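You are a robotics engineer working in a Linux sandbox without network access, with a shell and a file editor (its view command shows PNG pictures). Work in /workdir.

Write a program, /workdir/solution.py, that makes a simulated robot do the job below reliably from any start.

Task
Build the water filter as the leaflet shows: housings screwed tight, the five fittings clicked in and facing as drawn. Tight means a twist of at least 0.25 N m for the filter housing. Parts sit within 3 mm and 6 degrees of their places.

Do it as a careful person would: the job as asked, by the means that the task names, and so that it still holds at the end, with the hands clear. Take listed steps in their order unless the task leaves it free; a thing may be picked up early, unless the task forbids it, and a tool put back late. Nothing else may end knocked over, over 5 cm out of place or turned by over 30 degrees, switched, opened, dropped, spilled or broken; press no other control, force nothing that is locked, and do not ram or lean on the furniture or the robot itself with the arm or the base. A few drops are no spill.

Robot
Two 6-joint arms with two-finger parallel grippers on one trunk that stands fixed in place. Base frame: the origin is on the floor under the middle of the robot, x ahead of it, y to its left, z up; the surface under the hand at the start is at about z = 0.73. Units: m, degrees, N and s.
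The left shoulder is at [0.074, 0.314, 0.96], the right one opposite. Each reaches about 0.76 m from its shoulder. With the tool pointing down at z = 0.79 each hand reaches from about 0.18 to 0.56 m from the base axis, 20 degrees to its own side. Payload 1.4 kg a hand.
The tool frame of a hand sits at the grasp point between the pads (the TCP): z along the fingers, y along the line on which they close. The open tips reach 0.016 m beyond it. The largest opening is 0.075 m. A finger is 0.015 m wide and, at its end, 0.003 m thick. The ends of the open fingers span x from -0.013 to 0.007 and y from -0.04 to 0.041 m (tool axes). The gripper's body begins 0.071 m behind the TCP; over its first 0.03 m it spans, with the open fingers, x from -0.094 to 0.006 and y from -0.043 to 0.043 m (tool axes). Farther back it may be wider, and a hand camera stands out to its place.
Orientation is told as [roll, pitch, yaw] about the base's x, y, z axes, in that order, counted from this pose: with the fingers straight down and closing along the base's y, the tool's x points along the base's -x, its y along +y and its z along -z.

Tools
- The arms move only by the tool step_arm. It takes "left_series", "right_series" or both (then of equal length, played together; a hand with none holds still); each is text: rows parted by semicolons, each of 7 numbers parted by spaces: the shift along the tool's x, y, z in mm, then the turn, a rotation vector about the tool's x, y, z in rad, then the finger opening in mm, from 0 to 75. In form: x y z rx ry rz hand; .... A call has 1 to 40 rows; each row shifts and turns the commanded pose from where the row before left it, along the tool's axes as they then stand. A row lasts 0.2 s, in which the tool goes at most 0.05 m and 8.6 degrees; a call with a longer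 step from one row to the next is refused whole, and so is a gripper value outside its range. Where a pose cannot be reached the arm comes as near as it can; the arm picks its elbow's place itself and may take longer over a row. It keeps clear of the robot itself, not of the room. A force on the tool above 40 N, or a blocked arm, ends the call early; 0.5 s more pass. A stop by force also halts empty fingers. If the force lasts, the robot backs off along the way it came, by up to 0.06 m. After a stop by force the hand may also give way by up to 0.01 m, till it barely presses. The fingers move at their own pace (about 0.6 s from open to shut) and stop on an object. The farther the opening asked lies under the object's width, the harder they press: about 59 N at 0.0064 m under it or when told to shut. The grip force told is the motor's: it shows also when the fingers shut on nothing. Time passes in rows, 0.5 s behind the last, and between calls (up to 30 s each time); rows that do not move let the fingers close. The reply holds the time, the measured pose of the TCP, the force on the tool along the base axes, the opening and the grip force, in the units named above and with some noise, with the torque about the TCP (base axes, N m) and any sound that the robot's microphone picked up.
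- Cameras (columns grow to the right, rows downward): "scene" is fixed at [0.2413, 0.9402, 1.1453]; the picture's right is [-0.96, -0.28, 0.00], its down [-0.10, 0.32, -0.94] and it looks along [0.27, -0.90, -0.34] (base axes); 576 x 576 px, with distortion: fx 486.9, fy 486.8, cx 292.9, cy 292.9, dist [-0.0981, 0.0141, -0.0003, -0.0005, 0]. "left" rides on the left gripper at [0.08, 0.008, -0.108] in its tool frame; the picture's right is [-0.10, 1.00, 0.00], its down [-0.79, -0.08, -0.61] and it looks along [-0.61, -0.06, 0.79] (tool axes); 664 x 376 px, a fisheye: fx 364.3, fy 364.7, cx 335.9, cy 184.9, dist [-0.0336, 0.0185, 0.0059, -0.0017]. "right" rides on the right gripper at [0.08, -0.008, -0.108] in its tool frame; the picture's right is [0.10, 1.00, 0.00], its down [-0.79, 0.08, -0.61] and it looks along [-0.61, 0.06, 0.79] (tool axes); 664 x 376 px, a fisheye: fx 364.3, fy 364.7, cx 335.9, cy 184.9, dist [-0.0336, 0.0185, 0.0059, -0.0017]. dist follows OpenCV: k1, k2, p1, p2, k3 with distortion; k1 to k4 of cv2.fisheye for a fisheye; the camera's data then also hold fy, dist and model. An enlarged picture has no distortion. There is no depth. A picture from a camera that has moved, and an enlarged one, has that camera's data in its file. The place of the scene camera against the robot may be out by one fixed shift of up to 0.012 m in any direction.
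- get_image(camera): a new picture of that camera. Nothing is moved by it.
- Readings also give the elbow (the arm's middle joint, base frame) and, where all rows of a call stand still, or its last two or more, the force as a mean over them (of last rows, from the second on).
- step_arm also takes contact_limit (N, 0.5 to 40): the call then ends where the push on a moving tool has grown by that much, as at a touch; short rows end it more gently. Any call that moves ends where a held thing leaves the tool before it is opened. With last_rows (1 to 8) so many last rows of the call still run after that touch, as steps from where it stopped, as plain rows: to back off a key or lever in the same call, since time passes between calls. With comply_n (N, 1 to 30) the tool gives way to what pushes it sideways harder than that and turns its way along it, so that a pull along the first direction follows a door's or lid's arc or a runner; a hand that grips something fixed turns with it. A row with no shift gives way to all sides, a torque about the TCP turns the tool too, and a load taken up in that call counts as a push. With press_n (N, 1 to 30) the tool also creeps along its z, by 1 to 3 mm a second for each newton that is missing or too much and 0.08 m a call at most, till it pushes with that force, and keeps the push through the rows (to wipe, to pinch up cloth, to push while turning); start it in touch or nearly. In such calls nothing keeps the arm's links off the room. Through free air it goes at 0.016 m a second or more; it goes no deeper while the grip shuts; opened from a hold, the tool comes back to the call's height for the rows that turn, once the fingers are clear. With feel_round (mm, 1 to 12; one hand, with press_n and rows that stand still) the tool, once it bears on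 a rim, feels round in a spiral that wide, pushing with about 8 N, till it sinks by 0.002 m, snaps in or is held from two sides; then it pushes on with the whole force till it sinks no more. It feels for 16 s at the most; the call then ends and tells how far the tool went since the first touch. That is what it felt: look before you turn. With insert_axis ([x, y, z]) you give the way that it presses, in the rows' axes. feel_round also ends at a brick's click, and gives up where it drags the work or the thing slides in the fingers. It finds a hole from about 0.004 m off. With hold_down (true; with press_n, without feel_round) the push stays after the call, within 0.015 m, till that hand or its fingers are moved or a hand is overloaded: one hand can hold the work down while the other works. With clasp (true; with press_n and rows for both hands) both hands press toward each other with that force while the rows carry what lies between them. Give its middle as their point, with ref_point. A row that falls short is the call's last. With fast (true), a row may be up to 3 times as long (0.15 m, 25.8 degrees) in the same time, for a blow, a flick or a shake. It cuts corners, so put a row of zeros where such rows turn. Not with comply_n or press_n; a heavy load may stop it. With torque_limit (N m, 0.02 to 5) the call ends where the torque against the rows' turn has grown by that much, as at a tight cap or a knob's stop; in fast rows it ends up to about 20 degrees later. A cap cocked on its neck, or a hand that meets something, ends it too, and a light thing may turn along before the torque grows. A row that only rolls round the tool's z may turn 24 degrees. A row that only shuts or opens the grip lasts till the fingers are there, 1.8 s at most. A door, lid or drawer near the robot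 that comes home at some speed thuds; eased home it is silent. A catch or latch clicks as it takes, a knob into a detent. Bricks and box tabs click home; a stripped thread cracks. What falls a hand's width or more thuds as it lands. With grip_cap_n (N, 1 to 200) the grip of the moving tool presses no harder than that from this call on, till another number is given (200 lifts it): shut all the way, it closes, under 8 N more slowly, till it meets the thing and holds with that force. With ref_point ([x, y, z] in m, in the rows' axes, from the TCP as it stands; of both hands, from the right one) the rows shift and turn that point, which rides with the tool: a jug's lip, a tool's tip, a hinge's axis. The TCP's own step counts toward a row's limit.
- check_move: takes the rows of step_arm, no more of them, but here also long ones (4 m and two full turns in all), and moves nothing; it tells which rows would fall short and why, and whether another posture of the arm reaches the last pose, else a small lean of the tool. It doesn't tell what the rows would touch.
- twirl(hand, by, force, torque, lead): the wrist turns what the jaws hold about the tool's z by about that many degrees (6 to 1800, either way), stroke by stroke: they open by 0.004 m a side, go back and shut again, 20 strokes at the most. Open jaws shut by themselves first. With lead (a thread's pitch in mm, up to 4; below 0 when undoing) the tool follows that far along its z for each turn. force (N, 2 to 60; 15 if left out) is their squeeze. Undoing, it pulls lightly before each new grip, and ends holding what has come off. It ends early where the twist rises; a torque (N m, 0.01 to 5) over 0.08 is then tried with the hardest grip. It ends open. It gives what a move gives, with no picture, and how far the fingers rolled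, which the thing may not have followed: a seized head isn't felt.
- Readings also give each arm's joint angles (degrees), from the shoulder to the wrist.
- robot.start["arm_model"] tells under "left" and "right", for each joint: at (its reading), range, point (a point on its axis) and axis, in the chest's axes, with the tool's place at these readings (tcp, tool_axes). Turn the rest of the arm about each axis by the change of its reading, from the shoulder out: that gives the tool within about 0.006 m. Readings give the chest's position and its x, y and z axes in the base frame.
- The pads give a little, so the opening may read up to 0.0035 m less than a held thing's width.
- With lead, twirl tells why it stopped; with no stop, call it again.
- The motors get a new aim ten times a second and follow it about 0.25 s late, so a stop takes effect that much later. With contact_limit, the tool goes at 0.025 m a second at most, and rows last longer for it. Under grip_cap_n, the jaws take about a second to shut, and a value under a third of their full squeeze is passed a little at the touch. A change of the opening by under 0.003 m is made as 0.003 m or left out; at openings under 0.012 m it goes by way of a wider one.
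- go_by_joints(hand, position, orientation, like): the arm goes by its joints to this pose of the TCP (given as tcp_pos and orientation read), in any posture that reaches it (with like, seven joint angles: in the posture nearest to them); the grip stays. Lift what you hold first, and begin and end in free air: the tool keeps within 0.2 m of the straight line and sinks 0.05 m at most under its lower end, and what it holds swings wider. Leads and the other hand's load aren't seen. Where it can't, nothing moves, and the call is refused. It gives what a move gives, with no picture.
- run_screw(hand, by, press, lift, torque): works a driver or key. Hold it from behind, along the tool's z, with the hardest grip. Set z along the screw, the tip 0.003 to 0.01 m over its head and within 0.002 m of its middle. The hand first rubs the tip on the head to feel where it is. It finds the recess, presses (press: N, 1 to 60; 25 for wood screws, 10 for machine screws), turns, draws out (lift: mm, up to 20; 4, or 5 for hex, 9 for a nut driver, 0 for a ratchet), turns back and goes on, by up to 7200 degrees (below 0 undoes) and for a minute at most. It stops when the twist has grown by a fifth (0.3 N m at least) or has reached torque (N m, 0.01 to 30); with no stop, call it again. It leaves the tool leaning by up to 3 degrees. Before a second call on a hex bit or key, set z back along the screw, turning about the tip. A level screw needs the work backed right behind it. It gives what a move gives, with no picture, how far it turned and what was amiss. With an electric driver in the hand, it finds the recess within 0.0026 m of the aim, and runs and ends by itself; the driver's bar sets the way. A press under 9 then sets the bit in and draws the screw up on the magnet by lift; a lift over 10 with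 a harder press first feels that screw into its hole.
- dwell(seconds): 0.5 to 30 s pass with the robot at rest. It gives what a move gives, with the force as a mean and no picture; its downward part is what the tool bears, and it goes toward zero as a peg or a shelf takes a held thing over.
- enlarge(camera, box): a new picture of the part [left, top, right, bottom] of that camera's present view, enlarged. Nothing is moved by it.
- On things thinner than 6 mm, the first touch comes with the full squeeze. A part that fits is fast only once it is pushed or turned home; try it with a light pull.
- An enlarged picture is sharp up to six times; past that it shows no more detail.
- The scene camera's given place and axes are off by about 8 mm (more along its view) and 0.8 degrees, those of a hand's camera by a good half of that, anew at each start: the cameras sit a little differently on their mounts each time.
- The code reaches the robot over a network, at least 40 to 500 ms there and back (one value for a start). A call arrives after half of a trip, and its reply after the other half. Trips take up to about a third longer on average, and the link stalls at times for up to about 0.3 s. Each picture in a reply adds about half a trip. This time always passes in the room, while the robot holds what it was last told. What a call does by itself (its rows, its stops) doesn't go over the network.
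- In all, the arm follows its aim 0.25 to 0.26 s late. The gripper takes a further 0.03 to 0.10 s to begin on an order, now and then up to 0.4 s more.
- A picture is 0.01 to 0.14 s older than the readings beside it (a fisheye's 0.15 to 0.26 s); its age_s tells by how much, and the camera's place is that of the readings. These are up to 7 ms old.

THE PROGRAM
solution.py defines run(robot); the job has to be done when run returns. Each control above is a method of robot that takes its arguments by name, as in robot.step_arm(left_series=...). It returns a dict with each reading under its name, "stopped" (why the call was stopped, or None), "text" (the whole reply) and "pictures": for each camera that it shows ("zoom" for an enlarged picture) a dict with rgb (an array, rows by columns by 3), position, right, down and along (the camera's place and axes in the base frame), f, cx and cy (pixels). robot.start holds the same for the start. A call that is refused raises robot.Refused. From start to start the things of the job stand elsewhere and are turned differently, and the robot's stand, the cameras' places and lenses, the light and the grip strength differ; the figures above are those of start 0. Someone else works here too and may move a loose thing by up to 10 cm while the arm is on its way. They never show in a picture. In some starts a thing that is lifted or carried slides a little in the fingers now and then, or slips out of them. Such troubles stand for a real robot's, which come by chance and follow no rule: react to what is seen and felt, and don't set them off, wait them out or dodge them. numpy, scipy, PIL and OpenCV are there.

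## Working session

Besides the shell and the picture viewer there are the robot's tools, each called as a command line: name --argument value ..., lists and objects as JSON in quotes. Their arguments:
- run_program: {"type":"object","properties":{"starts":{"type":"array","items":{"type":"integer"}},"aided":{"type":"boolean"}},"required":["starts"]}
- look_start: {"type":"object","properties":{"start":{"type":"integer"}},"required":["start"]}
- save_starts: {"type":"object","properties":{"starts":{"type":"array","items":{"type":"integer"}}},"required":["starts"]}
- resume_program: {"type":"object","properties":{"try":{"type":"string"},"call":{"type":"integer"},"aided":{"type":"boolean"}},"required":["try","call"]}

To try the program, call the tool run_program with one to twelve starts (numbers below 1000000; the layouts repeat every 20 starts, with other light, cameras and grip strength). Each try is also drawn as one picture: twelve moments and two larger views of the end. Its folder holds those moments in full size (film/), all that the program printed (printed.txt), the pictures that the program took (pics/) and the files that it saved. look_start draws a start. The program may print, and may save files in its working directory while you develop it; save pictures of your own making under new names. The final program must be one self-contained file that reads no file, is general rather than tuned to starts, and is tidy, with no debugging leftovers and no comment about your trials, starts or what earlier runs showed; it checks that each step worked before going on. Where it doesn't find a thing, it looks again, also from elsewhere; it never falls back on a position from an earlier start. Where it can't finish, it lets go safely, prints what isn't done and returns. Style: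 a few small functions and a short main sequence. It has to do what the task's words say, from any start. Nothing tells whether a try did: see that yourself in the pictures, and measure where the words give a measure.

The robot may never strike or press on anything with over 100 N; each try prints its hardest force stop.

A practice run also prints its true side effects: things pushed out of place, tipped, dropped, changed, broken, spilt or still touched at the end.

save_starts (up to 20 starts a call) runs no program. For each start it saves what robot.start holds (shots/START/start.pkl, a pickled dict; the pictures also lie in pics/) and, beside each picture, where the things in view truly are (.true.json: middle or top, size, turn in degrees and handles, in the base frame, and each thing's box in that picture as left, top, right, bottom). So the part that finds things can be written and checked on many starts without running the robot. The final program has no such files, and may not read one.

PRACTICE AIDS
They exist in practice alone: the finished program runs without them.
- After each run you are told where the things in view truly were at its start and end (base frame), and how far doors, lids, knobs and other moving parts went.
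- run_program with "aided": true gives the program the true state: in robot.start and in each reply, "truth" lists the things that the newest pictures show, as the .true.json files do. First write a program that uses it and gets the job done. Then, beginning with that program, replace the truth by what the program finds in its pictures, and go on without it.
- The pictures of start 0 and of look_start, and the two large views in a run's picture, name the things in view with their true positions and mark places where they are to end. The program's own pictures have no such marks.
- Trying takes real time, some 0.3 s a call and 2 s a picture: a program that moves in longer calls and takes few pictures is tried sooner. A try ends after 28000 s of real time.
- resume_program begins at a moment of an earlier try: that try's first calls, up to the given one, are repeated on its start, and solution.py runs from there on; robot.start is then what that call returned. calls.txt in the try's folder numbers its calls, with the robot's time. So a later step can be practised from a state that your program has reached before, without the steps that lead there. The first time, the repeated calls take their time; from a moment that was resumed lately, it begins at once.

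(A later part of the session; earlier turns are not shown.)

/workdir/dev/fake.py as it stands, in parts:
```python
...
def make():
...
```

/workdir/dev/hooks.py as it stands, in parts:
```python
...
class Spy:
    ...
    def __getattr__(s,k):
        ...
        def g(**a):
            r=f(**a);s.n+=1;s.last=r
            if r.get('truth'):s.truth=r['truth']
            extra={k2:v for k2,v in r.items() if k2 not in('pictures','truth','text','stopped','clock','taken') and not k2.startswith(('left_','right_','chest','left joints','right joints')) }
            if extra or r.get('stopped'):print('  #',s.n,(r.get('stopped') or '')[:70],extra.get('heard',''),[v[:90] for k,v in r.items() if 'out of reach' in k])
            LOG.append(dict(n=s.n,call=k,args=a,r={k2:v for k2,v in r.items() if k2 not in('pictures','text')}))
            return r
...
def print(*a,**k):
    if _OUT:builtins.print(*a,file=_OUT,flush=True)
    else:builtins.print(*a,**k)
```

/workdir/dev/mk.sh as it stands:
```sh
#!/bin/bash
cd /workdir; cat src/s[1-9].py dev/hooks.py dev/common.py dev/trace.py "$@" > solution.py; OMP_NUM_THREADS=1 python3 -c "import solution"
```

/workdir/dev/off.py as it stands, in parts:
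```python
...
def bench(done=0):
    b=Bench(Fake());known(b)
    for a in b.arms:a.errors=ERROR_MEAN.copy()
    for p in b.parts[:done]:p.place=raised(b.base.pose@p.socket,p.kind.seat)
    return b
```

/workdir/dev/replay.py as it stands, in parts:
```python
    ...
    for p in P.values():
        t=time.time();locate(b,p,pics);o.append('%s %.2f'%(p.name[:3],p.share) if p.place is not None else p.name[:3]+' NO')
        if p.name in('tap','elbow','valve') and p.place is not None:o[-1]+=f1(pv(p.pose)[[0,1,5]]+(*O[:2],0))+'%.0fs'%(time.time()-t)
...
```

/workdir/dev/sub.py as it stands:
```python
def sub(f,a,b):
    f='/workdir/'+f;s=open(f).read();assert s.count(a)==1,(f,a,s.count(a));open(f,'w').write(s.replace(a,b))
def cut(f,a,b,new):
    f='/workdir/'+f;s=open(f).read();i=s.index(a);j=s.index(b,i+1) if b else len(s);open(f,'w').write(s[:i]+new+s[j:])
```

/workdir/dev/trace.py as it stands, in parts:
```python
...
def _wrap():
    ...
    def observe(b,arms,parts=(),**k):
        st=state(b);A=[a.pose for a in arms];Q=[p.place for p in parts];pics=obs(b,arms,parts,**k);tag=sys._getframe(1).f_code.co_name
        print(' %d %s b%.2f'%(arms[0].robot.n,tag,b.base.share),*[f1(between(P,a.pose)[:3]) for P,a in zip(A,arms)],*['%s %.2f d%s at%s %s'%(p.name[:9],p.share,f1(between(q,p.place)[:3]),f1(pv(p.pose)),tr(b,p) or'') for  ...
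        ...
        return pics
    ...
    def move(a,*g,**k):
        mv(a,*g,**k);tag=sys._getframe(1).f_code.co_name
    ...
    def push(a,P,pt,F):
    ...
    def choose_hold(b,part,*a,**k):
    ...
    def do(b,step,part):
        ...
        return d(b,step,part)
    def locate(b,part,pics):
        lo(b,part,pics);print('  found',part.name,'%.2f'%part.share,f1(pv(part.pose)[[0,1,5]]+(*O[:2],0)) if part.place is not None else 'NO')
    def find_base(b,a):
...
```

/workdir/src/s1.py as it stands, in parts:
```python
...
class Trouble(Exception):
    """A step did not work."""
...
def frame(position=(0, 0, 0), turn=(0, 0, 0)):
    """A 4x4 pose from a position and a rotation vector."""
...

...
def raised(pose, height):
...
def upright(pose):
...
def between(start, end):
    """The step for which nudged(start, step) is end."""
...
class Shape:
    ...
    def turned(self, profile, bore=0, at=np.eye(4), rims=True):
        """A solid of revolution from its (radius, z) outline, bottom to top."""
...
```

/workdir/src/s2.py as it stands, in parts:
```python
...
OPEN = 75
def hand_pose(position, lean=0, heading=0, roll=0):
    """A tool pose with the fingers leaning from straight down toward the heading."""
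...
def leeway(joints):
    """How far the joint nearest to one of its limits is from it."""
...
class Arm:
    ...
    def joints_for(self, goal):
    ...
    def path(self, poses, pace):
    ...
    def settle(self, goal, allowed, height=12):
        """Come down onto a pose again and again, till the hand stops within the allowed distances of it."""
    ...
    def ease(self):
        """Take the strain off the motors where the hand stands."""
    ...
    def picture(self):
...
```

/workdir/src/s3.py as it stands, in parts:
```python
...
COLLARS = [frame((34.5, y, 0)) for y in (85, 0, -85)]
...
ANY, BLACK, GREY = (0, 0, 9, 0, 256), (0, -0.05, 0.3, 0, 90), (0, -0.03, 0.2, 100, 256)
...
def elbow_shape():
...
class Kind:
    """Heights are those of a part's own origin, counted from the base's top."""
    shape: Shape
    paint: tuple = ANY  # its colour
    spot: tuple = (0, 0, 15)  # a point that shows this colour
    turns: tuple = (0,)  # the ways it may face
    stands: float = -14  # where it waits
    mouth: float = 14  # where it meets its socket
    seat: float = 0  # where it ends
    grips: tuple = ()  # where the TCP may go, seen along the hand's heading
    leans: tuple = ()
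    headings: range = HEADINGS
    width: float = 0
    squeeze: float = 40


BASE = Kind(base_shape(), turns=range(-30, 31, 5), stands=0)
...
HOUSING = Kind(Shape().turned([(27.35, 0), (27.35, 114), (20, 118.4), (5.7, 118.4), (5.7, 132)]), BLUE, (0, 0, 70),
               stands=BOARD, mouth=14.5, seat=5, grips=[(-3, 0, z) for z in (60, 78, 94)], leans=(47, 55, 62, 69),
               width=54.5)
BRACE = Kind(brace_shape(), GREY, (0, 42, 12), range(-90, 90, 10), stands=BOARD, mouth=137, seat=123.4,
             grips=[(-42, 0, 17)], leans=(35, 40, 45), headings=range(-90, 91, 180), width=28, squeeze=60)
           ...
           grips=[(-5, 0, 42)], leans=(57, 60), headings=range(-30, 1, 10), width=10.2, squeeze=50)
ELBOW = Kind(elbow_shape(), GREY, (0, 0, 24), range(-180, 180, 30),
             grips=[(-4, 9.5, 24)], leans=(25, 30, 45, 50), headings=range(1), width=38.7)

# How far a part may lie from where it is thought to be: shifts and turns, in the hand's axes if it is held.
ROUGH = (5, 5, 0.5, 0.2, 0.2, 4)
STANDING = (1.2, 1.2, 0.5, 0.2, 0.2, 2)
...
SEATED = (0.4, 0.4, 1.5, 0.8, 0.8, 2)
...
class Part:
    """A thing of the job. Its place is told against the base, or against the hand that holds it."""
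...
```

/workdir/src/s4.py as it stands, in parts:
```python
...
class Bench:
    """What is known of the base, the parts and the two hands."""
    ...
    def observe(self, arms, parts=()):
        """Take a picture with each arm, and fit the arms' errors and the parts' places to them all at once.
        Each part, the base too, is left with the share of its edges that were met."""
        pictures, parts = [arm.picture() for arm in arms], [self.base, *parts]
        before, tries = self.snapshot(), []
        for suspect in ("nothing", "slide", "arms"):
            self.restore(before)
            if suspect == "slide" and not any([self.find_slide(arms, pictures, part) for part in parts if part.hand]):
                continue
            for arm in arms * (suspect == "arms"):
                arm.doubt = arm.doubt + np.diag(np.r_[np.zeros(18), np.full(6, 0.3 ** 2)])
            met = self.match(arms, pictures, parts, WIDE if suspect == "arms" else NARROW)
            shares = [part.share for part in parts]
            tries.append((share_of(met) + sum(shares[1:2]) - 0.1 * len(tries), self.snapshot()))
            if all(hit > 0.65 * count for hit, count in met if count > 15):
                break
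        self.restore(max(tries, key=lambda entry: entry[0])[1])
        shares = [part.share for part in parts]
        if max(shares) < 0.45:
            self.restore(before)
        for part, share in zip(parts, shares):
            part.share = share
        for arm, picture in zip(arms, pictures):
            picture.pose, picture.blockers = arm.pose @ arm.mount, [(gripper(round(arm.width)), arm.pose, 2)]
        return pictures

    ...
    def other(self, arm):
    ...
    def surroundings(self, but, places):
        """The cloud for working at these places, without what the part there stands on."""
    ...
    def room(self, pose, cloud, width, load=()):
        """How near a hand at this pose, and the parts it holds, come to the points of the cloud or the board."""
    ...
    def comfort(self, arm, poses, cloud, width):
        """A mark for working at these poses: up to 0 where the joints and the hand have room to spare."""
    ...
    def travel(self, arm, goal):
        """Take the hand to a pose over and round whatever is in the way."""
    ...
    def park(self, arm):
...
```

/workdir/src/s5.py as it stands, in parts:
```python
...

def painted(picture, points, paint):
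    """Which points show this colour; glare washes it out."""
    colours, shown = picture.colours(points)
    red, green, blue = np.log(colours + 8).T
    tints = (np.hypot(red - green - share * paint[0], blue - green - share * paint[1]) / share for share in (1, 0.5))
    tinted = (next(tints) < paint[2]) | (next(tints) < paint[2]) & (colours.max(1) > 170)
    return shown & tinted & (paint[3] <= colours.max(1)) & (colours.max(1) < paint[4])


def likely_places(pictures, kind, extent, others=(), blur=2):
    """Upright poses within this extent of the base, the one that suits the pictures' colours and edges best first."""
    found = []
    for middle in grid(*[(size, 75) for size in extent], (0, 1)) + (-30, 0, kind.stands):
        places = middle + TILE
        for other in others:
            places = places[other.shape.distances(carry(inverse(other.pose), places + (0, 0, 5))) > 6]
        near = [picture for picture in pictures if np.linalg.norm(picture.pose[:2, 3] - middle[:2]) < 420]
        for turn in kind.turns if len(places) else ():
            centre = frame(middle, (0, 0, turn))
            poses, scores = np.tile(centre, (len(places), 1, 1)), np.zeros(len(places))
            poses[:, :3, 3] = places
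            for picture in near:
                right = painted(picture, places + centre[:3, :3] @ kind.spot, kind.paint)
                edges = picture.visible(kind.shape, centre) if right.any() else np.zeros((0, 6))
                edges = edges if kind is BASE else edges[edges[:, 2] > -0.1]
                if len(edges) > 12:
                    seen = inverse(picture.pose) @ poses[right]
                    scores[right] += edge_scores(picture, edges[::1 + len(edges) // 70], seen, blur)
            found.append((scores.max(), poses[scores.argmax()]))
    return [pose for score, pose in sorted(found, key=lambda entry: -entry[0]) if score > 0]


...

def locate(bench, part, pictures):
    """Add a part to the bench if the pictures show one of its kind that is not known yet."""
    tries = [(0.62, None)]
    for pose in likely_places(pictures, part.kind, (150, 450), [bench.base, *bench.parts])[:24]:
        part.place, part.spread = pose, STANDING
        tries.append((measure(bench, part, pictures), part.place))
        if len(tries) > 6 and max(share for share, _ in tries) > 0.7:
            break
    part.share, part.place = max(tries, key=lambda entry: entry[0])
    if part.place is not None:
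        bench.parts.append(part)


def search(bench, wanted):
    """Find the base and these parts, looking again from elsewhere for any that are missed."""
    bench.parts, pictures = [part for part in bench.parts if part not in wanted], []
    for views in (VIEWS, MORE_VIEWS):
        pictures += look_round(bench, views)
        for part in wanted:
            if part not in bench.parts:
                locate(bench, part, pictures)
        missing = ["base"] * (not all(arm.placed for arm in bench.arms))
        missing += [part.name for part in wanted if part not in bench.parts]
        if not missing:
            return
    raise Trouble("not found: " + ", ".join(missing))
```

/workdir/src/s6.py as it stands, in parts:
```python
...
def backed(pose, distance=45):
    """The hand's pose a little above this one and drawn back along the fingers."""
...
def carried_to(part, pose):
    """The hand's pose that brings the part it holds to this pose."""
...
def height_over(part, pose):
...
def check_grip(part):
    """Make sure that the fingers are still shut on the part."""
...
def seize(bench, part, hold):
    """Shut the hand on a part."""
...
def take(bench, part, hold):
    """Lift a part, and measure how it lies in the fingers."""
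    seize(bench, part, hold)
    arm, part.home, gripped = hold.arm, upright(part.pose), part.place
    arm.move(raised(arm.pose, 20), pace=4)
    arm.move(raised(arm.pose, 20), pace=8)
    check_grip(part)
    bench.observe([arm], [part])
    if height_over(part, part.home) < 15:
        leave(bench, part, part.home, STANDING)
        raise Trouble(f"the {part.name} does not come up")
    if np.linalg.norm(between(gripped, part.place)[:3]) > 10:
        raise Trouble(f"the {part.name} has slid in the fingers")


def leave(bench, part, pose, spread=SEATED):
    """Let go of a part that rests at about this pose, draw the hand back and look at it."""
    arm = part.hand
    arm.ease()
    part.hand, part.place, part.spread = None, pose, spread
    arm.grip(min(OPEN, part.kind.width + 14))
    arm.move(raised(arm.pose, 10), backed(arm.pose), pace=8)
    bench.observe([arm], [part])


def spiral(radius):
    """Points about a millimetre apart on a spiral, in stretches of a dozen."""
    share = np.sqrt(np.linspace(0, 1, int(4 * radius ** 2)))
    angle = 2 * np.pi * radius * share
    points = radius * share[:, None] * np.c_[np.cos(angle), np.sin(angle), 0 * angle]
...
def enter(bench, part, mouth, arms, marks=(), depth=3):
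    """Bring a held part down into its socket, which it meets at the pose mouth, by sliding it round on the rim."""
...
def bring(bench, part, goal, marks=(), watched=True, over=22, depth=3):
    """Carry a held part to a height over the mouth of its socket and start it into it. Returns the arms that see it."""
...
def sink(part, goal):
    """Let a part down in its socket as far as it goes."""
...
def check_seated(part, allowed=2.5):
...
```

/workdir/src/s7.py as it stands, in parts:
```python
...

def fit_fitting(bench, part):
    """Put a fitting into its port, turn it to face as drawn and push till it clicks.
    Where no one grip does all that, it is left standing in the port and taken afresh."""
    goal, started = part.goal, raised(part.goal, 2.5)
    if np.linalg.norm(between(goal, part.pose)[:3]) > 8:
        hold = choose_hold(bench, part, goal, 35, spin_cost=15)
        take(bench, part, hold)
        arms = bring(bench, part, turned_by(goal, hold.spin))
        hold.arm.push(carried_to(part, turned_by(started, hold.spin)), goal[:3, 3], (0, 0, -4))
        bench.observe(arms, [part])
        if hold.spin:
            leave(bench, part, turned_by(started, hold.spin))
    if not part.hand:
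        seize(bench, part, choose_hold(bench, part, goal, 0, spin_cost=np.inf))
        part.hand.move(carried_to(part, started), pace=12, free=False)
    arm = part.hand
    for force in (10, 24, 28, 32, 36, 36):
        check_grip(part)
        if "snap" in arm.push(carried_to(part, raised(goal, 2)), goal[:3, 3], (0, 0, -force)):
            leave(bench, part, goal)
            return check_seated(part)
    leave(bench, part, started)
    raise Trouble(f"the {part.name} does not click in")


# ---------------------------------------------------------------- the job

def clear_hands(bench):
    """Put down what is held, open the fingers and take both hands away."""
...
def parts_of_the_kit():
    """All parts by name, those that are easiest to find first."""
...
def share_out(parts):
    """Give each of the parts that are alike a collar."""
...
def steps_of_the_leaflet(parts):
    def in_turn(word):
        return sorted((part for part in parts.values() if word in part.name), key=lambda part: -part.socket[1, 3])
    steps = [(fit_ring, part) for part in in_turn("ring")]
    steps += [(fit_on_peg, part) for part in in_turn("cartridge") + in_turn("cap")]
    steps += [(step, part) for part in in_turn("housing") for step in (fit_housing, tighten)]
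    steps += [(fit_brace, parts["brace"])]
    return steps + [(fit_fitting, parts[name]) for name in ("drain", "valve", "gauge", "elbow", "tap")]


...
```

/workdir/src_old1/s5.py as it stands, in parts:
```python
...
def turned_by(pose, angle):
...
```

View /tmp/m.png

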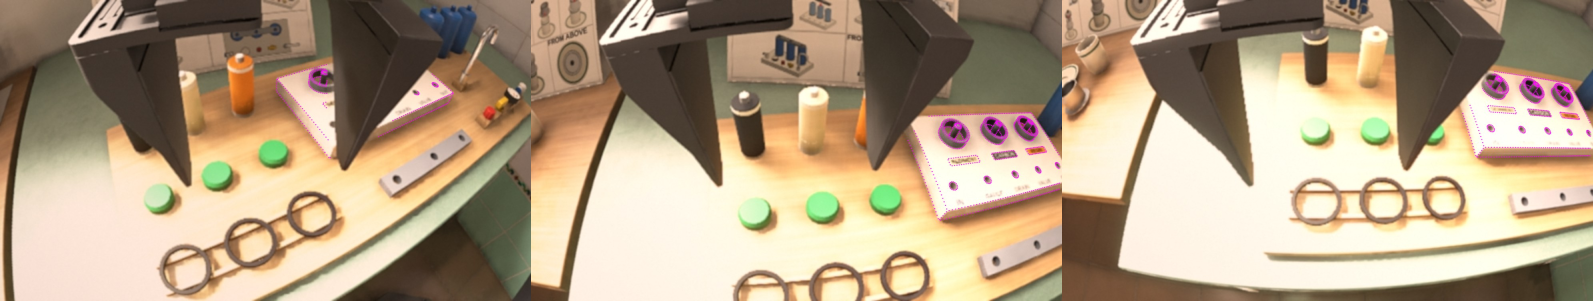

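```bash
cd /workdir; export OMP_NUM_THREADS=1
python3 - <<'E'
import sys;sys.path.insert(0,'dev')
from sub import *
cut('src/s5.py',"def painted","def likely_places",'''def painted(picture, points, paint, slack):
    colours, shown = picture.colours(points)
    red, green, blue = np.log(colours + 8).T
    tinted = np.hypot(red - green - paint[0], blue - green - paint[1]) < paint[2] * slack
    return shown & tinted & (paint[3] / slack <= colours.max(1)) & (colours.max(1) < paint[4] * slack)


''')
sub('src/s5.py',"def likely_places(pictures, kind, extent, others=(), blur=2):","def likely_places(pictures, kind, extent, others=(), slack=1, blur=2):")
sub('src/s5.py',"kind.spot, kind.paint)","kind.spot, kind.paint, slack)")
sub('src/s5.py',"def locate(bench, part, pictures):","def locate(bench, part, pictures, slack):")
sub('src/s5.py',"[bench.base, *bench.parts])[:24]:","[bench.base, *bench.parts], slack)[:24]:")
sub('src/s5.py',"""        for part in wanted:
            if part not in bench.parts:
                locate(bench, part, pictures)
""","""        for slack, part in itertools.product((1, 1.6, 2.5), wanted):
            if part not in bench.parts:
                locate(bench, part, pictures, slack)
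""")
sub('src/s5.py','''"""Find the base and these parts, looking again from elsewhere for any that are missed."""''','''"""Find the base and these parts. For any that are missed, allow for glare and look again from elsewhere."""''')
sub('dev/trace.py',"def locate(b,part,pics):\n        lo(b,part,pics);","def locate(b,part,pics,sl):\n        lo(b,part,pics,sl);")
sub('dev/replay.py',"locate(b,p,pics)","locate(b,p,pics,1)")
sub('dev/hooks.py',"extra.get('heard',''),[v[:90] for k,v in r.items() if 'out of reach' in k])","str(extra)[:260])")
# base may have slid
sub('src/s4.py',"np.diag(np.r_[np.zeros(18), np.full(6, 0.3 ** 2)])","np.diag(np.r_[4, 4, 0, 0, 0, 1, np.zeros(12), np.full(6, 0.3)] ** 2)")
# elbow
sub('src/s3.py',"""    squeeze: float = 40
""","""    squeeze: float = 40
    in_port: "Kind" = None  # how it is gripped once it stands in its port, if not in the same way
""")
sub('src/s3.py',"""ELBOW = Kind(elbow_shape(), GREY, (0, 0, 24), range(-180, 180, 30),
             grips=[(-4, 9.5, 24)], leans=(25, 30, 45, 50), headings=range(1), width=38.7)
""","""ELBOW = Kind(elbow_shape(), GREY, (0, 0, 24), range(-180, 180, 30),
             grips=[(-6, 0, 22)], leans=(30, 35, 40, 45, 50), headings=range(-90, 91, 180), width=19.6)
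ELBOW.in_port = replace(ELBOW, grips=[(-4, 9.5, 24)], headings=range(1), width=38.7)
""")
sub('src/s6.py',"""        leave(bench, part, part.home, STANDING)
        raise Trouble(f"the {part.name} does not come up")""","""        raise Trouble(f"the {part.name} does not come up")""")
sub('src/s6.py',"""    arm = part.hand
    arm.ease()
    arm.move(raised(arm.pose, 20), pace=5)
    bench.travel(arm, carried_to(part, raised(part.home, 25)))
    bench.observe([arm], [part])
    arm.settle(carried_to(part, raised(part.home, 16)), (1.3, 1.3, 2), 8)
    sink(part, part.home)
""","""    arm = part.hand
    arm.ease()
    if np.linalg.norm(between(part.home, part.pose)[:3]) > 15:
        arm.move(raised(arm.pose, 20), pace=5)
        bench.travel(arm, carried_to(part, raised(part.home, 25)))
        check_grip(part)
        bench.observe([arm], [part])
        if part.kind.stands == STEM:
            bring(bench, part, part.home)
        arm.settle(carried_to(part, raised(part.home, 6)), (1.3, 1.3, 2), 8)
    sink(part, part.home)
""" if 0 else """    arm = part.hand
    arm.ease()
    if np.linalg.norm(between(part.home, part.pose)[:3]) > 15:
        arm.move(raised(arm.pose, 20), pace=5)
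        bench.travel(arm, carried_to(part, raised(part.home, 25)))
        bench.observe([arm], [part])
        if part.socket[0, 3] < 0:
            enter(bench, part, raised(part.home, part.kind.mouth), [arm])
        else:
            arm.settle(carried_to(part, raised(part.home, 4)), (1.3, 1.3, 2), 20)
    sink(part, part.home)
""")
cut('src/s7.py',"def fit_fitting","# ---------------------------------------------------------------- the job",'''def start_fitting(bench, part):
    """Stand a fitting in its port. It stays in the hand unless it had to be brought turned aside."""
    hold = choose_hold(bench, part, part.goal, 35, spin_cost=15)
    take(bench, part, hold)
    goal = turned_by(part.goal, hold.spin)
    bring(bench, part, goal)
    part.home = raised(goal, 2.5)
    hold.arm.push(carried_to(part, part.home), goal[:3, 3], (0, 0, -4))
    if hold.spin:
        leave(bench, part, part.home)


def turn_square(bench, part):
    """Take hold of a fitting that stands in its port and turn it to face as drawn."""
    part.kind, goal = part.kind.in_port or part.kind, raised(part.goal, height_over(part, part.goal))
    seize(bench, part, choose_hold(bench, part, goal, 0, spin_cost=np.inf))
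    part.hand.move(carried_to(part, goal), pace=12, free=False)


def click_in(bench, part):
    """Push a fitting harder and harder till it is heard to click."""
    for force in (10, 24, 28, 32, 34, 34, 36, 36):
        if not part.hand:
            turn_square(bench, part)
        check_grip(part)
        arm = part.hand
        if "snap" in arm.push(carried_to(part, raised(part.goal, 2)), part.goal[:3, 3], (0, 0, -force)):
            leave(bench, part, part.goal)
            return check_seated(part)
        if arm.adrift:
            leave(bench, part, raised(part.goal, 2))
    raise Trouble(f"the {part.name} does not click in")


''')
sub('src/s7.py',"""    return steps + [(fit_fitting, parts[name]) for name in ("drain", "valve", "gauge", "elbow", "tap")]""","""    fittings = [parts[name] for name in ("drain", "valve", "gauge", "elbow", "tap")]
    return steps + [(step, part) for part in fittings for step in (start_fitting, click_in)]""")
E
cat > dev/e21.py <<'E'
def trial(robot):
    b=Bench(robot);P=parts_of_the_kit();search(b,list(P.values()));share_out(P.values())
    for k in range(3):b.parts.append(Part('phantom%d'%k,HOUSING,COLLARS[k],raised(COLLARS[k],5)))
    b.parts.append(Part('phantomb',BRACE,COLLARS[1],raised(COLLARS[1],123.4)))
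    for n in('gauge','elbow','tap'):
        try:do(b,start_fitting,P[n]);do(b,click_in,P[n])
        except Trouble as t:print('GAVE UP',t);clear_hands(b)
    for a,n,views in((b.left,'elbow',[(-10,0,110,0,0),(-60,0,100,10,0),(-30,40,110,0,-40)]),(b.right,'tap',[(-10,-30,180,8,10),(-70,-30,170,5,0),(-50,-130,150,15,60),(-110,-60,100,35,20)])):
        b.park(b.other(a));a.opening=OPEN
        for x,y,z,l,h in views:
            try:b.travel(a,P[n].goal@hand_pose((x,y,z),l,h));b.observe([a])
            except Trouble as t:print('VIEW',n,x,t)
    p=P['tap'];turn_square(b,p);a=p.hand
    for F in(34,36,38):
        a.push(carried_to(p,p.goal),p.goal[:3,3],(0,0,-F))
        if a.adrift:break
    leave(b,p,p.goal)
E
dev/mk.sh;  python3 dev/fake.py 16 2>&1 | cut -c1-200; dev/mk.sh dev/e21.py
```

```text
start_fitting HOLD drain left z 19 lean 45 head -50 spin 0 mark -6.4
  eye [-170.2 -118.7 67.3]
   ok t43 cpu 4
click_in    ok t52 cpu 0
start_fitting HOLD valve right z 24 lean 35 head -0 spin 0 mark -6.2
  eye [-122.3 94.4 68.0]
   ok t93 cpu 2
click_in    ok t102 cpu 0
start_fitting HOLD gauge left z 24 lean 50 head -60 spin 0 mark -11.2
  eye [-170.3 -58.6 67.3]
   ok t148 cpu 3
click_in    ok t157 cpu 0
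start_fitting HOLD elbow right z 22 lean 45 head -90 spin 150 mark -51.8
  eye [-203.6 191.0 67.9]
   ok t212 cpu 2
click_in TROUBLE the elbow is out of reach
start_fitting HOLD tap right z 42 lean 57 head -0 spin 0 mark -6.2
  eye [-65.3 69.2 151.4]
   ok t253 cpu 2
click_in    ok t262 cpu 0
```

```bash
cd /workdir; export OMP_NUM_THREADS=1; cat > /tmp/a.py <<'E'
import sys;sys.path.insert(0,'/workdir');sys.path.insert(0,'/workdir/dev')
from fake import *
r,b,P=make()
for s,p in steps_of_the_leaflet(P)[:-4]:p.place=p.goal;p.spread=SEATED
part=P['elbow'];goal=part.goal;start=upright(part.pose);cloud=b.surroundings([part],[start,goal])
for arm in b.arms:
  for lean in(10,20,30,40,50):
    g=lambda h:frame(turn=(0,0,h))@hand_pose((-8,0,22),lean)
    print(arm.name,lean,'take',*['%d:%.0f/%.0f/%.0f'%(h,leeway(arm.joints_for(start@g(h))),b.room(start@g(h),cloud,36),b.comfort(arm,[start@g(h),backed(start@g(h))],cloud,36)) for h in(-90,-75,75,90)],'set',*['%d:%.0f/%.0f'%(h,leeway(arm.joints_for(goal@g(h))),min(b.room(raised(goal,z)@g(h),cloud,36) for z in(0,17,35))) for h in ((-90,-75) if arm.side>0 else (45,60,75))])
print(b.right.joints_for(start@frame(turn=(0,0,90))@hand_pose((-8,0,22),30)))
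E
python3 /tmp/a.py
```

```text
left 10 take -90:-16/54/-inf -75:-16/43/-inf 75:-20/32/-inf 90:-35/46/-inf set -90:38/10 -75:41/-3
left 20 take -90:-16/40/-inf -75:-16/45/-inf 75:-23/38/-inf 90:-37/46/-inf set -90:42/10 -75:49/-2
left 30 take -90:-16/34/-inf -75:-16/46/-inf 75:-26/52/-inf 90:-40/46/-inf set -90:39/10 -75:56/3
left 40 take -90:-16/38/-inf -75:-16/47/-inf 75:-31/49/-inf 90:-43/48/-inf set -90:35/12 -75:51/14
left 50 take -90:-16/24/-inf -75:-16/24/-inf 75:-36/24/-inf 90:-46/24/-inf set -90:31/19 -75:41/21
right 10 take -90:34/54/-4 -75:50/43/-3 75:39/32/-3 90:24/46/-9 set 45:-16/12 60:-16/13 75:-16/11
right 20 take -90:29/40/-8 -75:45/45/-4 75:34/38/-6 90:18/46/-16 set 45:-16/12 60:-16/15 75:-16/12
right 30 take -90:23/34/-14 -75:41/46/-5 75:28/52/-11 90:12/46/-25 set 45:-16/10 60:-16/16 75:-16/13
right 40 take -90:16/38/-23 -75:36/47/-9 75:22/49/-18 90:4/48/-inf set 45:17/8 60:15/13 75:4/13
right 50 take -90:8/24/-inf -75:30/24/-16 75:14/24/-30 90:-5/24/-inf set 45:39/6 60:37/9 75:30/7
[ -14.36   30.72  113.81   43.62   61.03 -106.47]
```

```bash
cd /workdir; export OMP_NUM_THREADS=1; python3 - <<'E'
import sys;sys.path.insert(0,'dev')
from sub import *
sub('src/s3.py',"grips=[(-6, 0, 22)], leans=(30, 35, 40, 45, 50), headings=range(-90, 91, 180), width=19.6)","grips=[(-9, 0, 22)], leans=(42, 45, 48), headings=range(77, 78), width=19.6)")
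sub('src/s3.py',"grips=[(-4, 9.5, 24)], headings=range(1)","grips=[(-4, 9.5, 24)], leans=(25, 30, 45), headings=range(1)")
E
dev/mk.sh;  python3 dev/fake.py 22 2>&1 | cut -c1-200; dev/mk.sh dev/e21.py
```

```text
start_fitting HOLD elbow right z 22 lean 42 head 77 spin -17 mark -50.6
  eye [-203.6 191.0 67.9]
   ok t53 cpu 1
click_in HOLD elbow left z 24 lean 45 head -0 spin 0 mark -1.2
TROUBLE the elbow is not in the fingers
start_fitting HOLD tap right z 42 lean 57 head -0 spin 0 mark -6.2
  eye [-65.2 69.2 151.4]
   ok t111 cpu 1
click_in    ok t120 cpu 0
```

run_program --starts '[18,17,15,9,1,5]' --aided true

```text
start 18: the program ran to its end; ended at 428 s after 174 calls; force stops 0; side effects: none; picture: runs/041_start18/film.png
truly, at the start (base frame, m): sealing ring middle [0.395, 0.267, 0.755], turned -90.0 degrees; sediment cartridge middle [0.595, 0.345, 0.796], turned -90.0 degrees; centring cap middle [0.495, 0.265, 0.752], turned -90.0 degrees; sealing ring middle [0.395, 0.345, 0.755], turned -90.0 degrees; carbon cartridge middle [0.595, 0.425, 0.796], turned -90.0 degrees; centring cap middle [0.495, 0.345, 0.752], turned -90.0 degrees; sealing ring middle [0.395, 0.423, 0.755], turned -90.0 degrees; resin cartridge middle [0.595, 0.265, 0.796], turned -90.0 degrees; centring cap middle [0.495, 0.425, 0.752], turned -90.0 degrees; top brace middle [0.38, 0.055, 0.751], turned -90.0 degrees; filter housing middle [0.595, -0.155, 0.811], turned -90.0 degrees; filter housing middle [0.595, -0.24, 0.811], turned -90.0 degrees; filter housing middle [0.595, -0.325, 0.811], turned -90.0 degrees; inlet elbow middle [0.385, -0.32, 0.77], turned -90.0 degrees; pressure gauge middle [0.385, -0.265, 0.766], turned -90.0 degrees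; drain stopper middle [0.385, -0.14, 0.763], turned -90.0 degrees
truly, at the end (base frame, m): sealing ring middle [0.395, 0.267, 0.755], turned -90.0 degrees; sediment cartridge middle [0.595, 0.345, 0.796], turned -90.0 degrees; centring cap middle [0.495, 0.265, 0.752], turned -90.0 degrees; sealing ring middle [0.395, 0.345, 0.755], turned -90.0 degrees; carbon cartridge middle [0.595, 0.425, 0.796], turned -90.0 degrees; centring cap middle [0.495, 0.345, 0.752], turned -90.0 degrees; sealing ring middle [0.395, 0.423, 0.755], turned -90.0 degrees; resin cartridge middle [0.595, 0.265, 0.796], turned -90.0 degrees; centring cap middle [0.495, 0.425, 0.752], turned -90.0 degrees; top brace middle [0.38, 0.055, 0.751], turned -90.0 degrees; filter housing middle [0.595, -0.155, 0.811], turned -90.0 degrees; filter housing middle [0.595, -0.24, 0.811], turned -90.0 degrees; filter housing middle [0.595, -0.325, 0.811], turned -90.0 degrees; inlet elbow middle [0.477, 0.18, 0.784], turned -89.0 degrees; pressure gauge middle [0.48, 0.108, 0.78], turned -88.0 degrees; drain stopper middle [0.385, -0.14, 0.763], turned -90.0 degrees

start 17: the program ran to its end; ended at 439 s after 182 calls; force stops 0; side effects: none; picture: runs/041_start17/film.png
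truly, at the start (base frame, m): sealing ring middle [0.395, 0.267, 0.755], turned -90.0 degrees; sediment cartridge middle [0.595, 0.345, 0.796], turned -90.0 degrees; centring cap middle [0.495, 0.265, 0.752], turned -90.0 degrees; sealing ring middle [0.395, 0.345, 0.755], turned -90.0 degrees; carbon cartridge middle [0.595, 0.425, 0.796], turned -90.0 degrees; centring cap middle [0.495, 0.345, 0.752], turned -90.0 degrees; sealing ring middle [0.395, 0.423, 0.755], turned -90.0 degrees; resin cartridge middle [0.595, 0.265, 0.796], turned -90.0 degrees; centring cap middle [0.495, 0.425, 0.752], turned -90.0 degrees; top brace middle [0.38, 0.055, 0.751], turned -90.0 degrees; filter housing middle [0.595, -0.155, 0.811], turned -90.0 degrees; filter housing middle [0.595, -0.24, 0.811], turned -90.0 degrees; filter housing middle [0.595, -0.325, 0.811], turned -90.0 degrees; inlet elbow middle [0.385, -0.32, 0.77], turned -90.0 degrees; pressure gauge middle [0.385, -0.265, 0.766], turned -90.0 degrees; drain stopper middle [0.385, -0.14, 0.763], turned -90.0 degrees
truly, at the end (base frame, m): sealing ring middle [0.395, 0.267, 0.755], turned -90.0 degrees; sediment cartridge middle [0.595, 0.345, 0.796], turned -90.0 degrees; centring cap middle [0.495, 0.265, 0.752], turned -90.0 degrees; sealing ring middle [0.395, 0.345, 0.755], turned -90.0 degrees; carbon cartridge middle [0.595, 0.425, 0.796], turned -90.0 degrees; centring cap middle [0.495, 0.345, 0.752], turned -90.0 degrees; sealing ring middle [0.395, 0.423, 0.755], turned -90.0 degrees; resin cartridge middle [0.595, 0.265, 0.796], turned -90.0 degrees; centring cap middle [0.495, 0.425, 0.752], turned -90.0 degrees; top brace middle [0.38, 0.055, 0.751], turned -90.0 degrees; filter housing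 middle [0.595, -0.155, 0.811], turned -90.0 degrees; filter housing middle [0.595, -0.24, 0.811], turned -90.0 degrees; filter housing middle [0.595, -0.325, 0.811], turned -90.0 degrees; inlet elbow middle [0.486, 0.184, 0.784], turned -88.0 degrees; pressure gauge middle [0.488, 0.113, 0.78], turned -88.0 degrees; drain stopper middle [0.385, -0.14, 0.763], turned -90.0 degrees

start 15: the program ran to its end; ended at 467 s after 212 calls; force stops 0; side effects: none; picture: runs/041_start15/film.png
truly, at the start (base frame, m): sealing ring middle [0.395, 0.267, 0.755], turned -90.0 degrees; sediment cartridge middle [0.595, 0.345, 0.796], turned -90.0 degrees; centring cap middle [0.495, 0.265, 0.752], turned -90.0 degrees; sealing ring middle [0.395, 0.345, 0.755], turned -90.0 degrees; carbon cartridge middle [0.595, 0.425, 0.796], turned -90.0 degrees; centring cap middle [0.495, 0.345, 0.752], turned -90.0 degrees; sealing ring middle [0.395, 0.423, 0.755], turned -90.0 degrees; resin cartridge middle [0.595, 0.265, 0.796], turned -90.0 degrees; centring cap middle [0.495, 0.425, 0.752], turned -90.0 degrees; top brace middle [0.38, 0.055, 0.751], turned -90.0 degrees; filter housing middle [0.595, -0.155, 0.811], turned -90.0 degrees; filter housing middle [0.595, -0.24, 0.811], turned -90.0 degrees; filter housing middle [0.595, -0.325, 0.811], turned -90.0 degrees; inlet elbow middle [0.385, -0.32, 0.77], turned -90.0 degrees; pressure gauge middle [0.385, -0.265, 0.766], turned -90.0 degrees; drain stopper middle [0.385, -0.14, 0.763], turned -90.0 degrees
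truly, at the end (base frame, m): sealing ring middle [0.395, 0.267, 0.755], turned -90.0 degrees; sediment cartridge middle [0.595, 0.345, 0.796], turned -90.0 degrees; centring cap middle [0.495, 0.265, 0.752], turned -90.0 degrees; sealing ring middle [0.395, 0.345, 0.755], turned -90.0 degrees; carbon cartridge middle [0.595, 0.425, 0.796], turned -90.0 degrees; centring cap middle [0.495, 0.345, 0.752], turned -90.0 degrees; sealing ring middle [0.395, 0.423, 0.755], turned -90.0 degrees; resin cartridge middle [0.595, 0.265, 0.796], turned -90.0 degrees; centring cap middle [0.495, 0.425, 0.752], turned -90.0 degrees; top brace middle [0.38, 0.055, 0.751], turned -90.0 degrees; filter housing middle [0.595, -0.155, 0.811], turned -90.0 degrees; filter housing middle [0.595, -0.24, 0.811], turned -90.0 degrees; filter housing middle [0.595, -0.325, 0.811], turned -90.0 degrees; inlet elbow middle [0.468, 0.174, 0.784], turned -85.0 degrees; pressure gauge middle [0.474, 0.103, 0.78], turned -86.0 degrees; drain stopper middle [0.385, -0.14, 0.763], turned -90.0 degrees

start 9: the program ran to its end; ended at 444 s after 179 calls; force stops 0; side effects: none; picture: runs/041_start9/film.png
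truly, at the start (base frame, m): sealing ring middle [0.395, 0.267, 0.755], turned -90.0 degrees; sediment cartridge middle [0.595, 0.345, 0.796], turned -90.0 degrees; centring cap middle [0.495, 0.265, 0.752], turned -90.0 degrees; sealing ring middle [0.395, 0.345, 0.755], turned -90.0 degrees; carbon cartridge middle [0.595, 0.425, 0.796], turned -90.0 degrees; centring cap middle [0.495, 0.345, 0.752], turned -90.0 degrees; sealing ring middle [0.395, 0.423, 0.755], turned -90.0 degrees; resin cartridge middle [0.595, 0.265, 0.796], turned -90.0 degrees; centring cap middle [0.495, 0.425, 0.752], turned -90.0 degrees; top brace middle [0.38, 0.055, 0.751], turned -90.0 degrees; filter housing middle [0.595, -0.155, 0.811], turned -90.0 degrees; filter housing middle [0.595, -0.24, 0.811], turned -90.0 degrees; filter housing middle [0.595, -0.325, 0.811], turned -90.0 degrees; inlet elbow middle [0.385, -0.32, 0.77], turned -90.0 degrees; pressure gauge middle [0.385, -0.265, 0.766], turned -90.0 degrees; drain stopper middle [0.385, -0.14, 0.763], turned -90.0 degrees
truly, at the end (base frame, m): sealing ring middle [0.395, 0.267, 0.755], turned -90.0 degrees; sediment cartridge middle [0.595, 0.345, 0.796], turned -90.0 degrees; centring cap middle [0.495, 0.265, 0.752], turned -90.0 degrees; sealing ring middle [0.395, 0.345, 0.755], turned -90.0 degrees; carbon cartridge middle [0.595, 0.425, 0.796], turned -90.0 degrees; centring cap middle [0.495, 0.345, 0.752], turned -90.0 degrees; sealing ring middle [0.395, 0.423, 0.755], turned -90.0 degrees; resin cartridge middle [0.595, 0.265, 0.796], turned -90.0 degrees; centring cap middle [0.495, 0.425, 0.752], turned -90.0 degrees; top brace middle [0.38, 0.055, 0.751], turned -90.0 degrees; filter housing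 middle [0.595, -0.155, 0.811], turned -90.0 degrees; filter housing middle [0.595, -0.24, 0.811], turned -90.0 degrees; filter housing middle [0.595, -0.325, 0.811], turned -90.0 degrees; inlet elbow middle [0.481, 0.184, 0.784], turned -91.0 degrees; pressure gauge middle [0.482, 0.113, 0.78], turned -90.0 degrees; drain stopper middle [0.385, -0.14, 0.763], turned -90.0 degrees

start 1: the program ran to its end; ended at 470 s after 185 calls; force stops 0; side effects: none; picture: runs/041_start1/film.png
truly, at the start (base frame, m): sealing ring middle [0.395, 0.267, 0.755], turned -90.0 degrees; sediment cartridge middle [0.595, 0.345, 0.796], turned -90.0 degrees; centring cap middle [0.495, 0.265, 0.752], turned -90.0 degrees; sealing ring middle [0.395, 0.345, 0.755], turned -90.0 degrees; carbon cartridge middle [0.595, 0.425, 0.796], turned -90.0 degrees; centring cap middle [0.495, 0.345, 0.752], turned -90.0 degrees; sealing ring middle [0.395, 0.423, 0.755], turned -90.0 degrees; resin cartridge middle [0.595, 0.265, 0.796], turned -90.0 degrees; centring cap middle [0.495, 0.425, 0.752], turned -90.0 degrees; top brace middle [0.38, 0.055, 0.751], turned -90.0 degrees; filter housing middle [0.595, -0.155, 0.811], turned -90.0 degrees; filter housing middle [0.595, -0.24, 0.811], turned -90.0 degrees; filter housing middle [0.595, -0.325, 0.811], turned -90.0 degrees; inlet elbow middle [0.385, -0.32, 0.77], turned -90.0 degrees; pressure gauge middle [0.385, -0.265, 0.766], turned -90.0 degrees; drain stopper middle [0.385, -0.14, 0.763], turned -90.0 degrees
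truly, at the end (base frame, m): sealing ring middle [0.395, 0.267, 0.755], turned -90.0 degrees; sediment cartridge middle [0.595, 0.345, 0.796], turned -90.0 degrees; centring cap middle [0.495, 0.265, 0.752], turned -90.0 degrees; sealing ring middle [0.395, 0.345, 0.755], turned -90.0 degrees; carbon cartridge middle [0.595, 0.425, 0.796], turned -90.0 degrees; centring cap middle [0.495, 0.345, 0.752], turned -90.0 degrees; sealing ring middle [0.395, 0.423, 0.755], turned -90.0 degrees; resin cartridge middle [0.595, 0.265, 0.796], turned -90.0 degrees; centring cap middle [0.495, 0.425, 0.752], turned -90.0 degrees; top brace middle [0.38, 0.055, 0.751], turned -90.0 degrees; filter housing middle [0.595, -0.155, 0.811], turned -90.0 degrees; filter housing middle [0.595, -0.24, 0.811], turned -90.0 degrees; filter housing middle [0.595, -0.325, 0.811], turned -90.0 degrees; inlet elbow middle [0.486, 0.184, 0.784], turned -88.0 degrees; pressure gauge middle [0.488, 0.113, 0.78], turned -89.0 degrees; drain stopper middle [0.385, -0.14, 0.763], turned -90.0 degrees

start 5: the program ran to its end; ended at 455 s after 172 calls; force stops 0; side effects: none; picture: runs/041_start5/film.png
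truly, at the start (base frame, m): sealing ring middle [0.395, 0.267, 0.755], turned -90.0 degrees; sediment cartridge middle [0.595, 0.345, 0.796], turned -90.0 degrees; centring cap middle [0.495, 0.265, 0.752], turned -90.0 degrees; sealing ring middle [0.395, 0.345, 0.755], turned -90.0 degrees; carbon cartridge middle [0.595, 0.425, 0.796], turned -90.0 degrees; centring cap middle [0.495, 0.345, 0.752], turned -90.0 degrees; sealing ring middle [0.395, 0.423, 0.755], turned -90.0 degrees; resin cartridge middle [0.595, 0.265, 0.796], turned -90.0 degrees; centring cap middle [0.495, 0.425, 0.752], turned -90.0 degrees; top brace middle [0.38, 0.055, 0.751], turned -90.0 degrees; filter housing middle [0.595, -0.155, 0.811], turned -90.0 degrees; filter housing middle [0.595, -0.24, 0.811], turned -90.0 degrees; filter housing middle [0.595, -0.325, 0.811], turned -90.0 degrees; inlet elbow middle [0.385, -0.32, 0.77], turned -90.0 degrees; pressure gauge middle [0.385, -0.265, 0.766], turned -90.0 degrees; drain stopper middle [0.385, -0.14, 0.763], turned -90.0 degrees
truly, at the end (base frame, m): sealing ring middle [0.395, 0.267, 0.755], turned -90.0 degrees; sediment cartridge middle [0.595, 0.345, 0.796], turned -90.0 degrees; centring cap middle [0.495, 0.265, 0.752], turned -90.0 degrees; sealing ring middle [0.395, 0.345, 0.755], turned -90.0 degrees; carbon cartridge middle [0.595, 0.425, 0.796], turned -90.0 degrees; centring cap middle [0.495, 0.345, 0.752], turned -90.0 degrees; sealing ring middle [0.395, 0.423, 0.755], turned -90.0 degrees; resin cartridge middle [0.595, 0.265, 0.796], turned -90.0 degrees; centring cap middle [0.495, 0.425, 0.752], turned -90.0 degrees; top brace middle [0.38, 0.055, 0.751], turned -90.0 degrees; filter housing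 middle [0.595, -0.155, 0.811], turned -90.0 degrees; filter housing middle [0.595, -0.24, 0.811], turned -90.0 degrees; filter housing middle [0.595, -0.325, 0.811], turned -90.0 degrees; inlet elbow middle [0.478, 0.183, 0.784], turned -89.0 degrees; pressure gauge middle [0.48, 0.112, 0.78], turned -89.0 degrees; drain stopper middle [0.385, -0.14, 0.763], turned -90.0 degrees
```

```bash
cd /workdir; cat > dev/sum.sh <<'E'
#!/bin/bash
# per step: observations before entering / rubs, snap force, true yaw at leave
for d in /workdir/runs/$1*; do echo ${d##*/} $(awk '/^STEP (start|fit_)/{if(s&&(e>1||r>3))printf "%s:%d/%d ",s,e,r; s=$2;sub(/.*_/,"",s);e=0;r=0} / enter /{e++} /rub/{r++} /push.*snap/{printf "F%d ",-$3} END{if(e>1||r>3)printf "%s:%d/%d",s,e,r}' $d/out.txt) $(tail -1 $d/out.txt); grep -E '^(Trying|Given|GAVE|FINAL|VIEW|Traceback)|Error|stopped' $d/out.txt | cut -c1-${2:-130}; done
E
chmod +x dev/sum.sh; dev/sum.sh 041 300
```

```text
041_start1 F24 F28 F24 END t0 cpu129
VIEW tap -10 no free way for the right hand
  # 177 stopped in row 11 (right hand): the arm was blocked; the commanded pos {'stops so far': 1, 'stopped in row 11 (right hand)': 'the arm was blocked; the commanded pose is now the measured one'}
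041_start15 F24 F28 F34 END t0 cpu125
  # 147 stopped in row 13 (left hand): the arm was blocked; the commanded pose {'stops so far': 1, 'stopped in row 13 (left hand)': 'the arm was blocked; the commanded pose is now the measured one'}
  # 168 stopped in row 12 (left hand): the arm was blocked; the commanded pose {'heard': 'snap', 'stops so far': 2, 'stopped in row 12 (left hand)': 'the arm was blocked; the commanded pose is now the measured one'}
  # 203 stopped in row 12 (left hand): the arm was blocked; the commanded pose {'stops so far': 3, 'stopped in row 12 (left hand)': 'the arm was blocked; the commanded pose is now the measured one'}
041_start17 F24 F24 F24 END t0 cpu132
VIEW tap -10 no free way for the right hand
  # 176 stopped in row 11 (right hand): the arm was blocked; the commanded pos {'stops so far': 1, 'stopped in row 11 (right hand)': 'the arm was blocked; the commanded pose is now the measured one'}
041_start18 F24 F24 F24 END t0 cpu129
VIEW tap -10 no free way for the right hand
  # 165 stopped in row 12 (left hand): the arm was blocked; the commanded pose {'stops so far': 1, 'stopped in row 12 (left hand)': 'the arm was blocked; the commanded pose is now the measured one'}
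041_start5 F24 F24 F32 END t0 cpu128
VIEW tap -10 no free way for the right hand
  # 163 stopped in row 12 (left hand): the arm was blocked; the commanded pose {'stops so far': 1, 'stopped in row 12 (left hand)': 'the arm was blocked; the commanded pose is now the measured one'}
041_start9 F24 F24 F32 END t0 cpu130
  # 170 stopped in row 12 (left hand): the arm was blocked; the commanded pose {'stops so far': 1, 'stopped in row 12 (left hand)': 'the arm was blocked; the commanded pose is now the measured one'}
```

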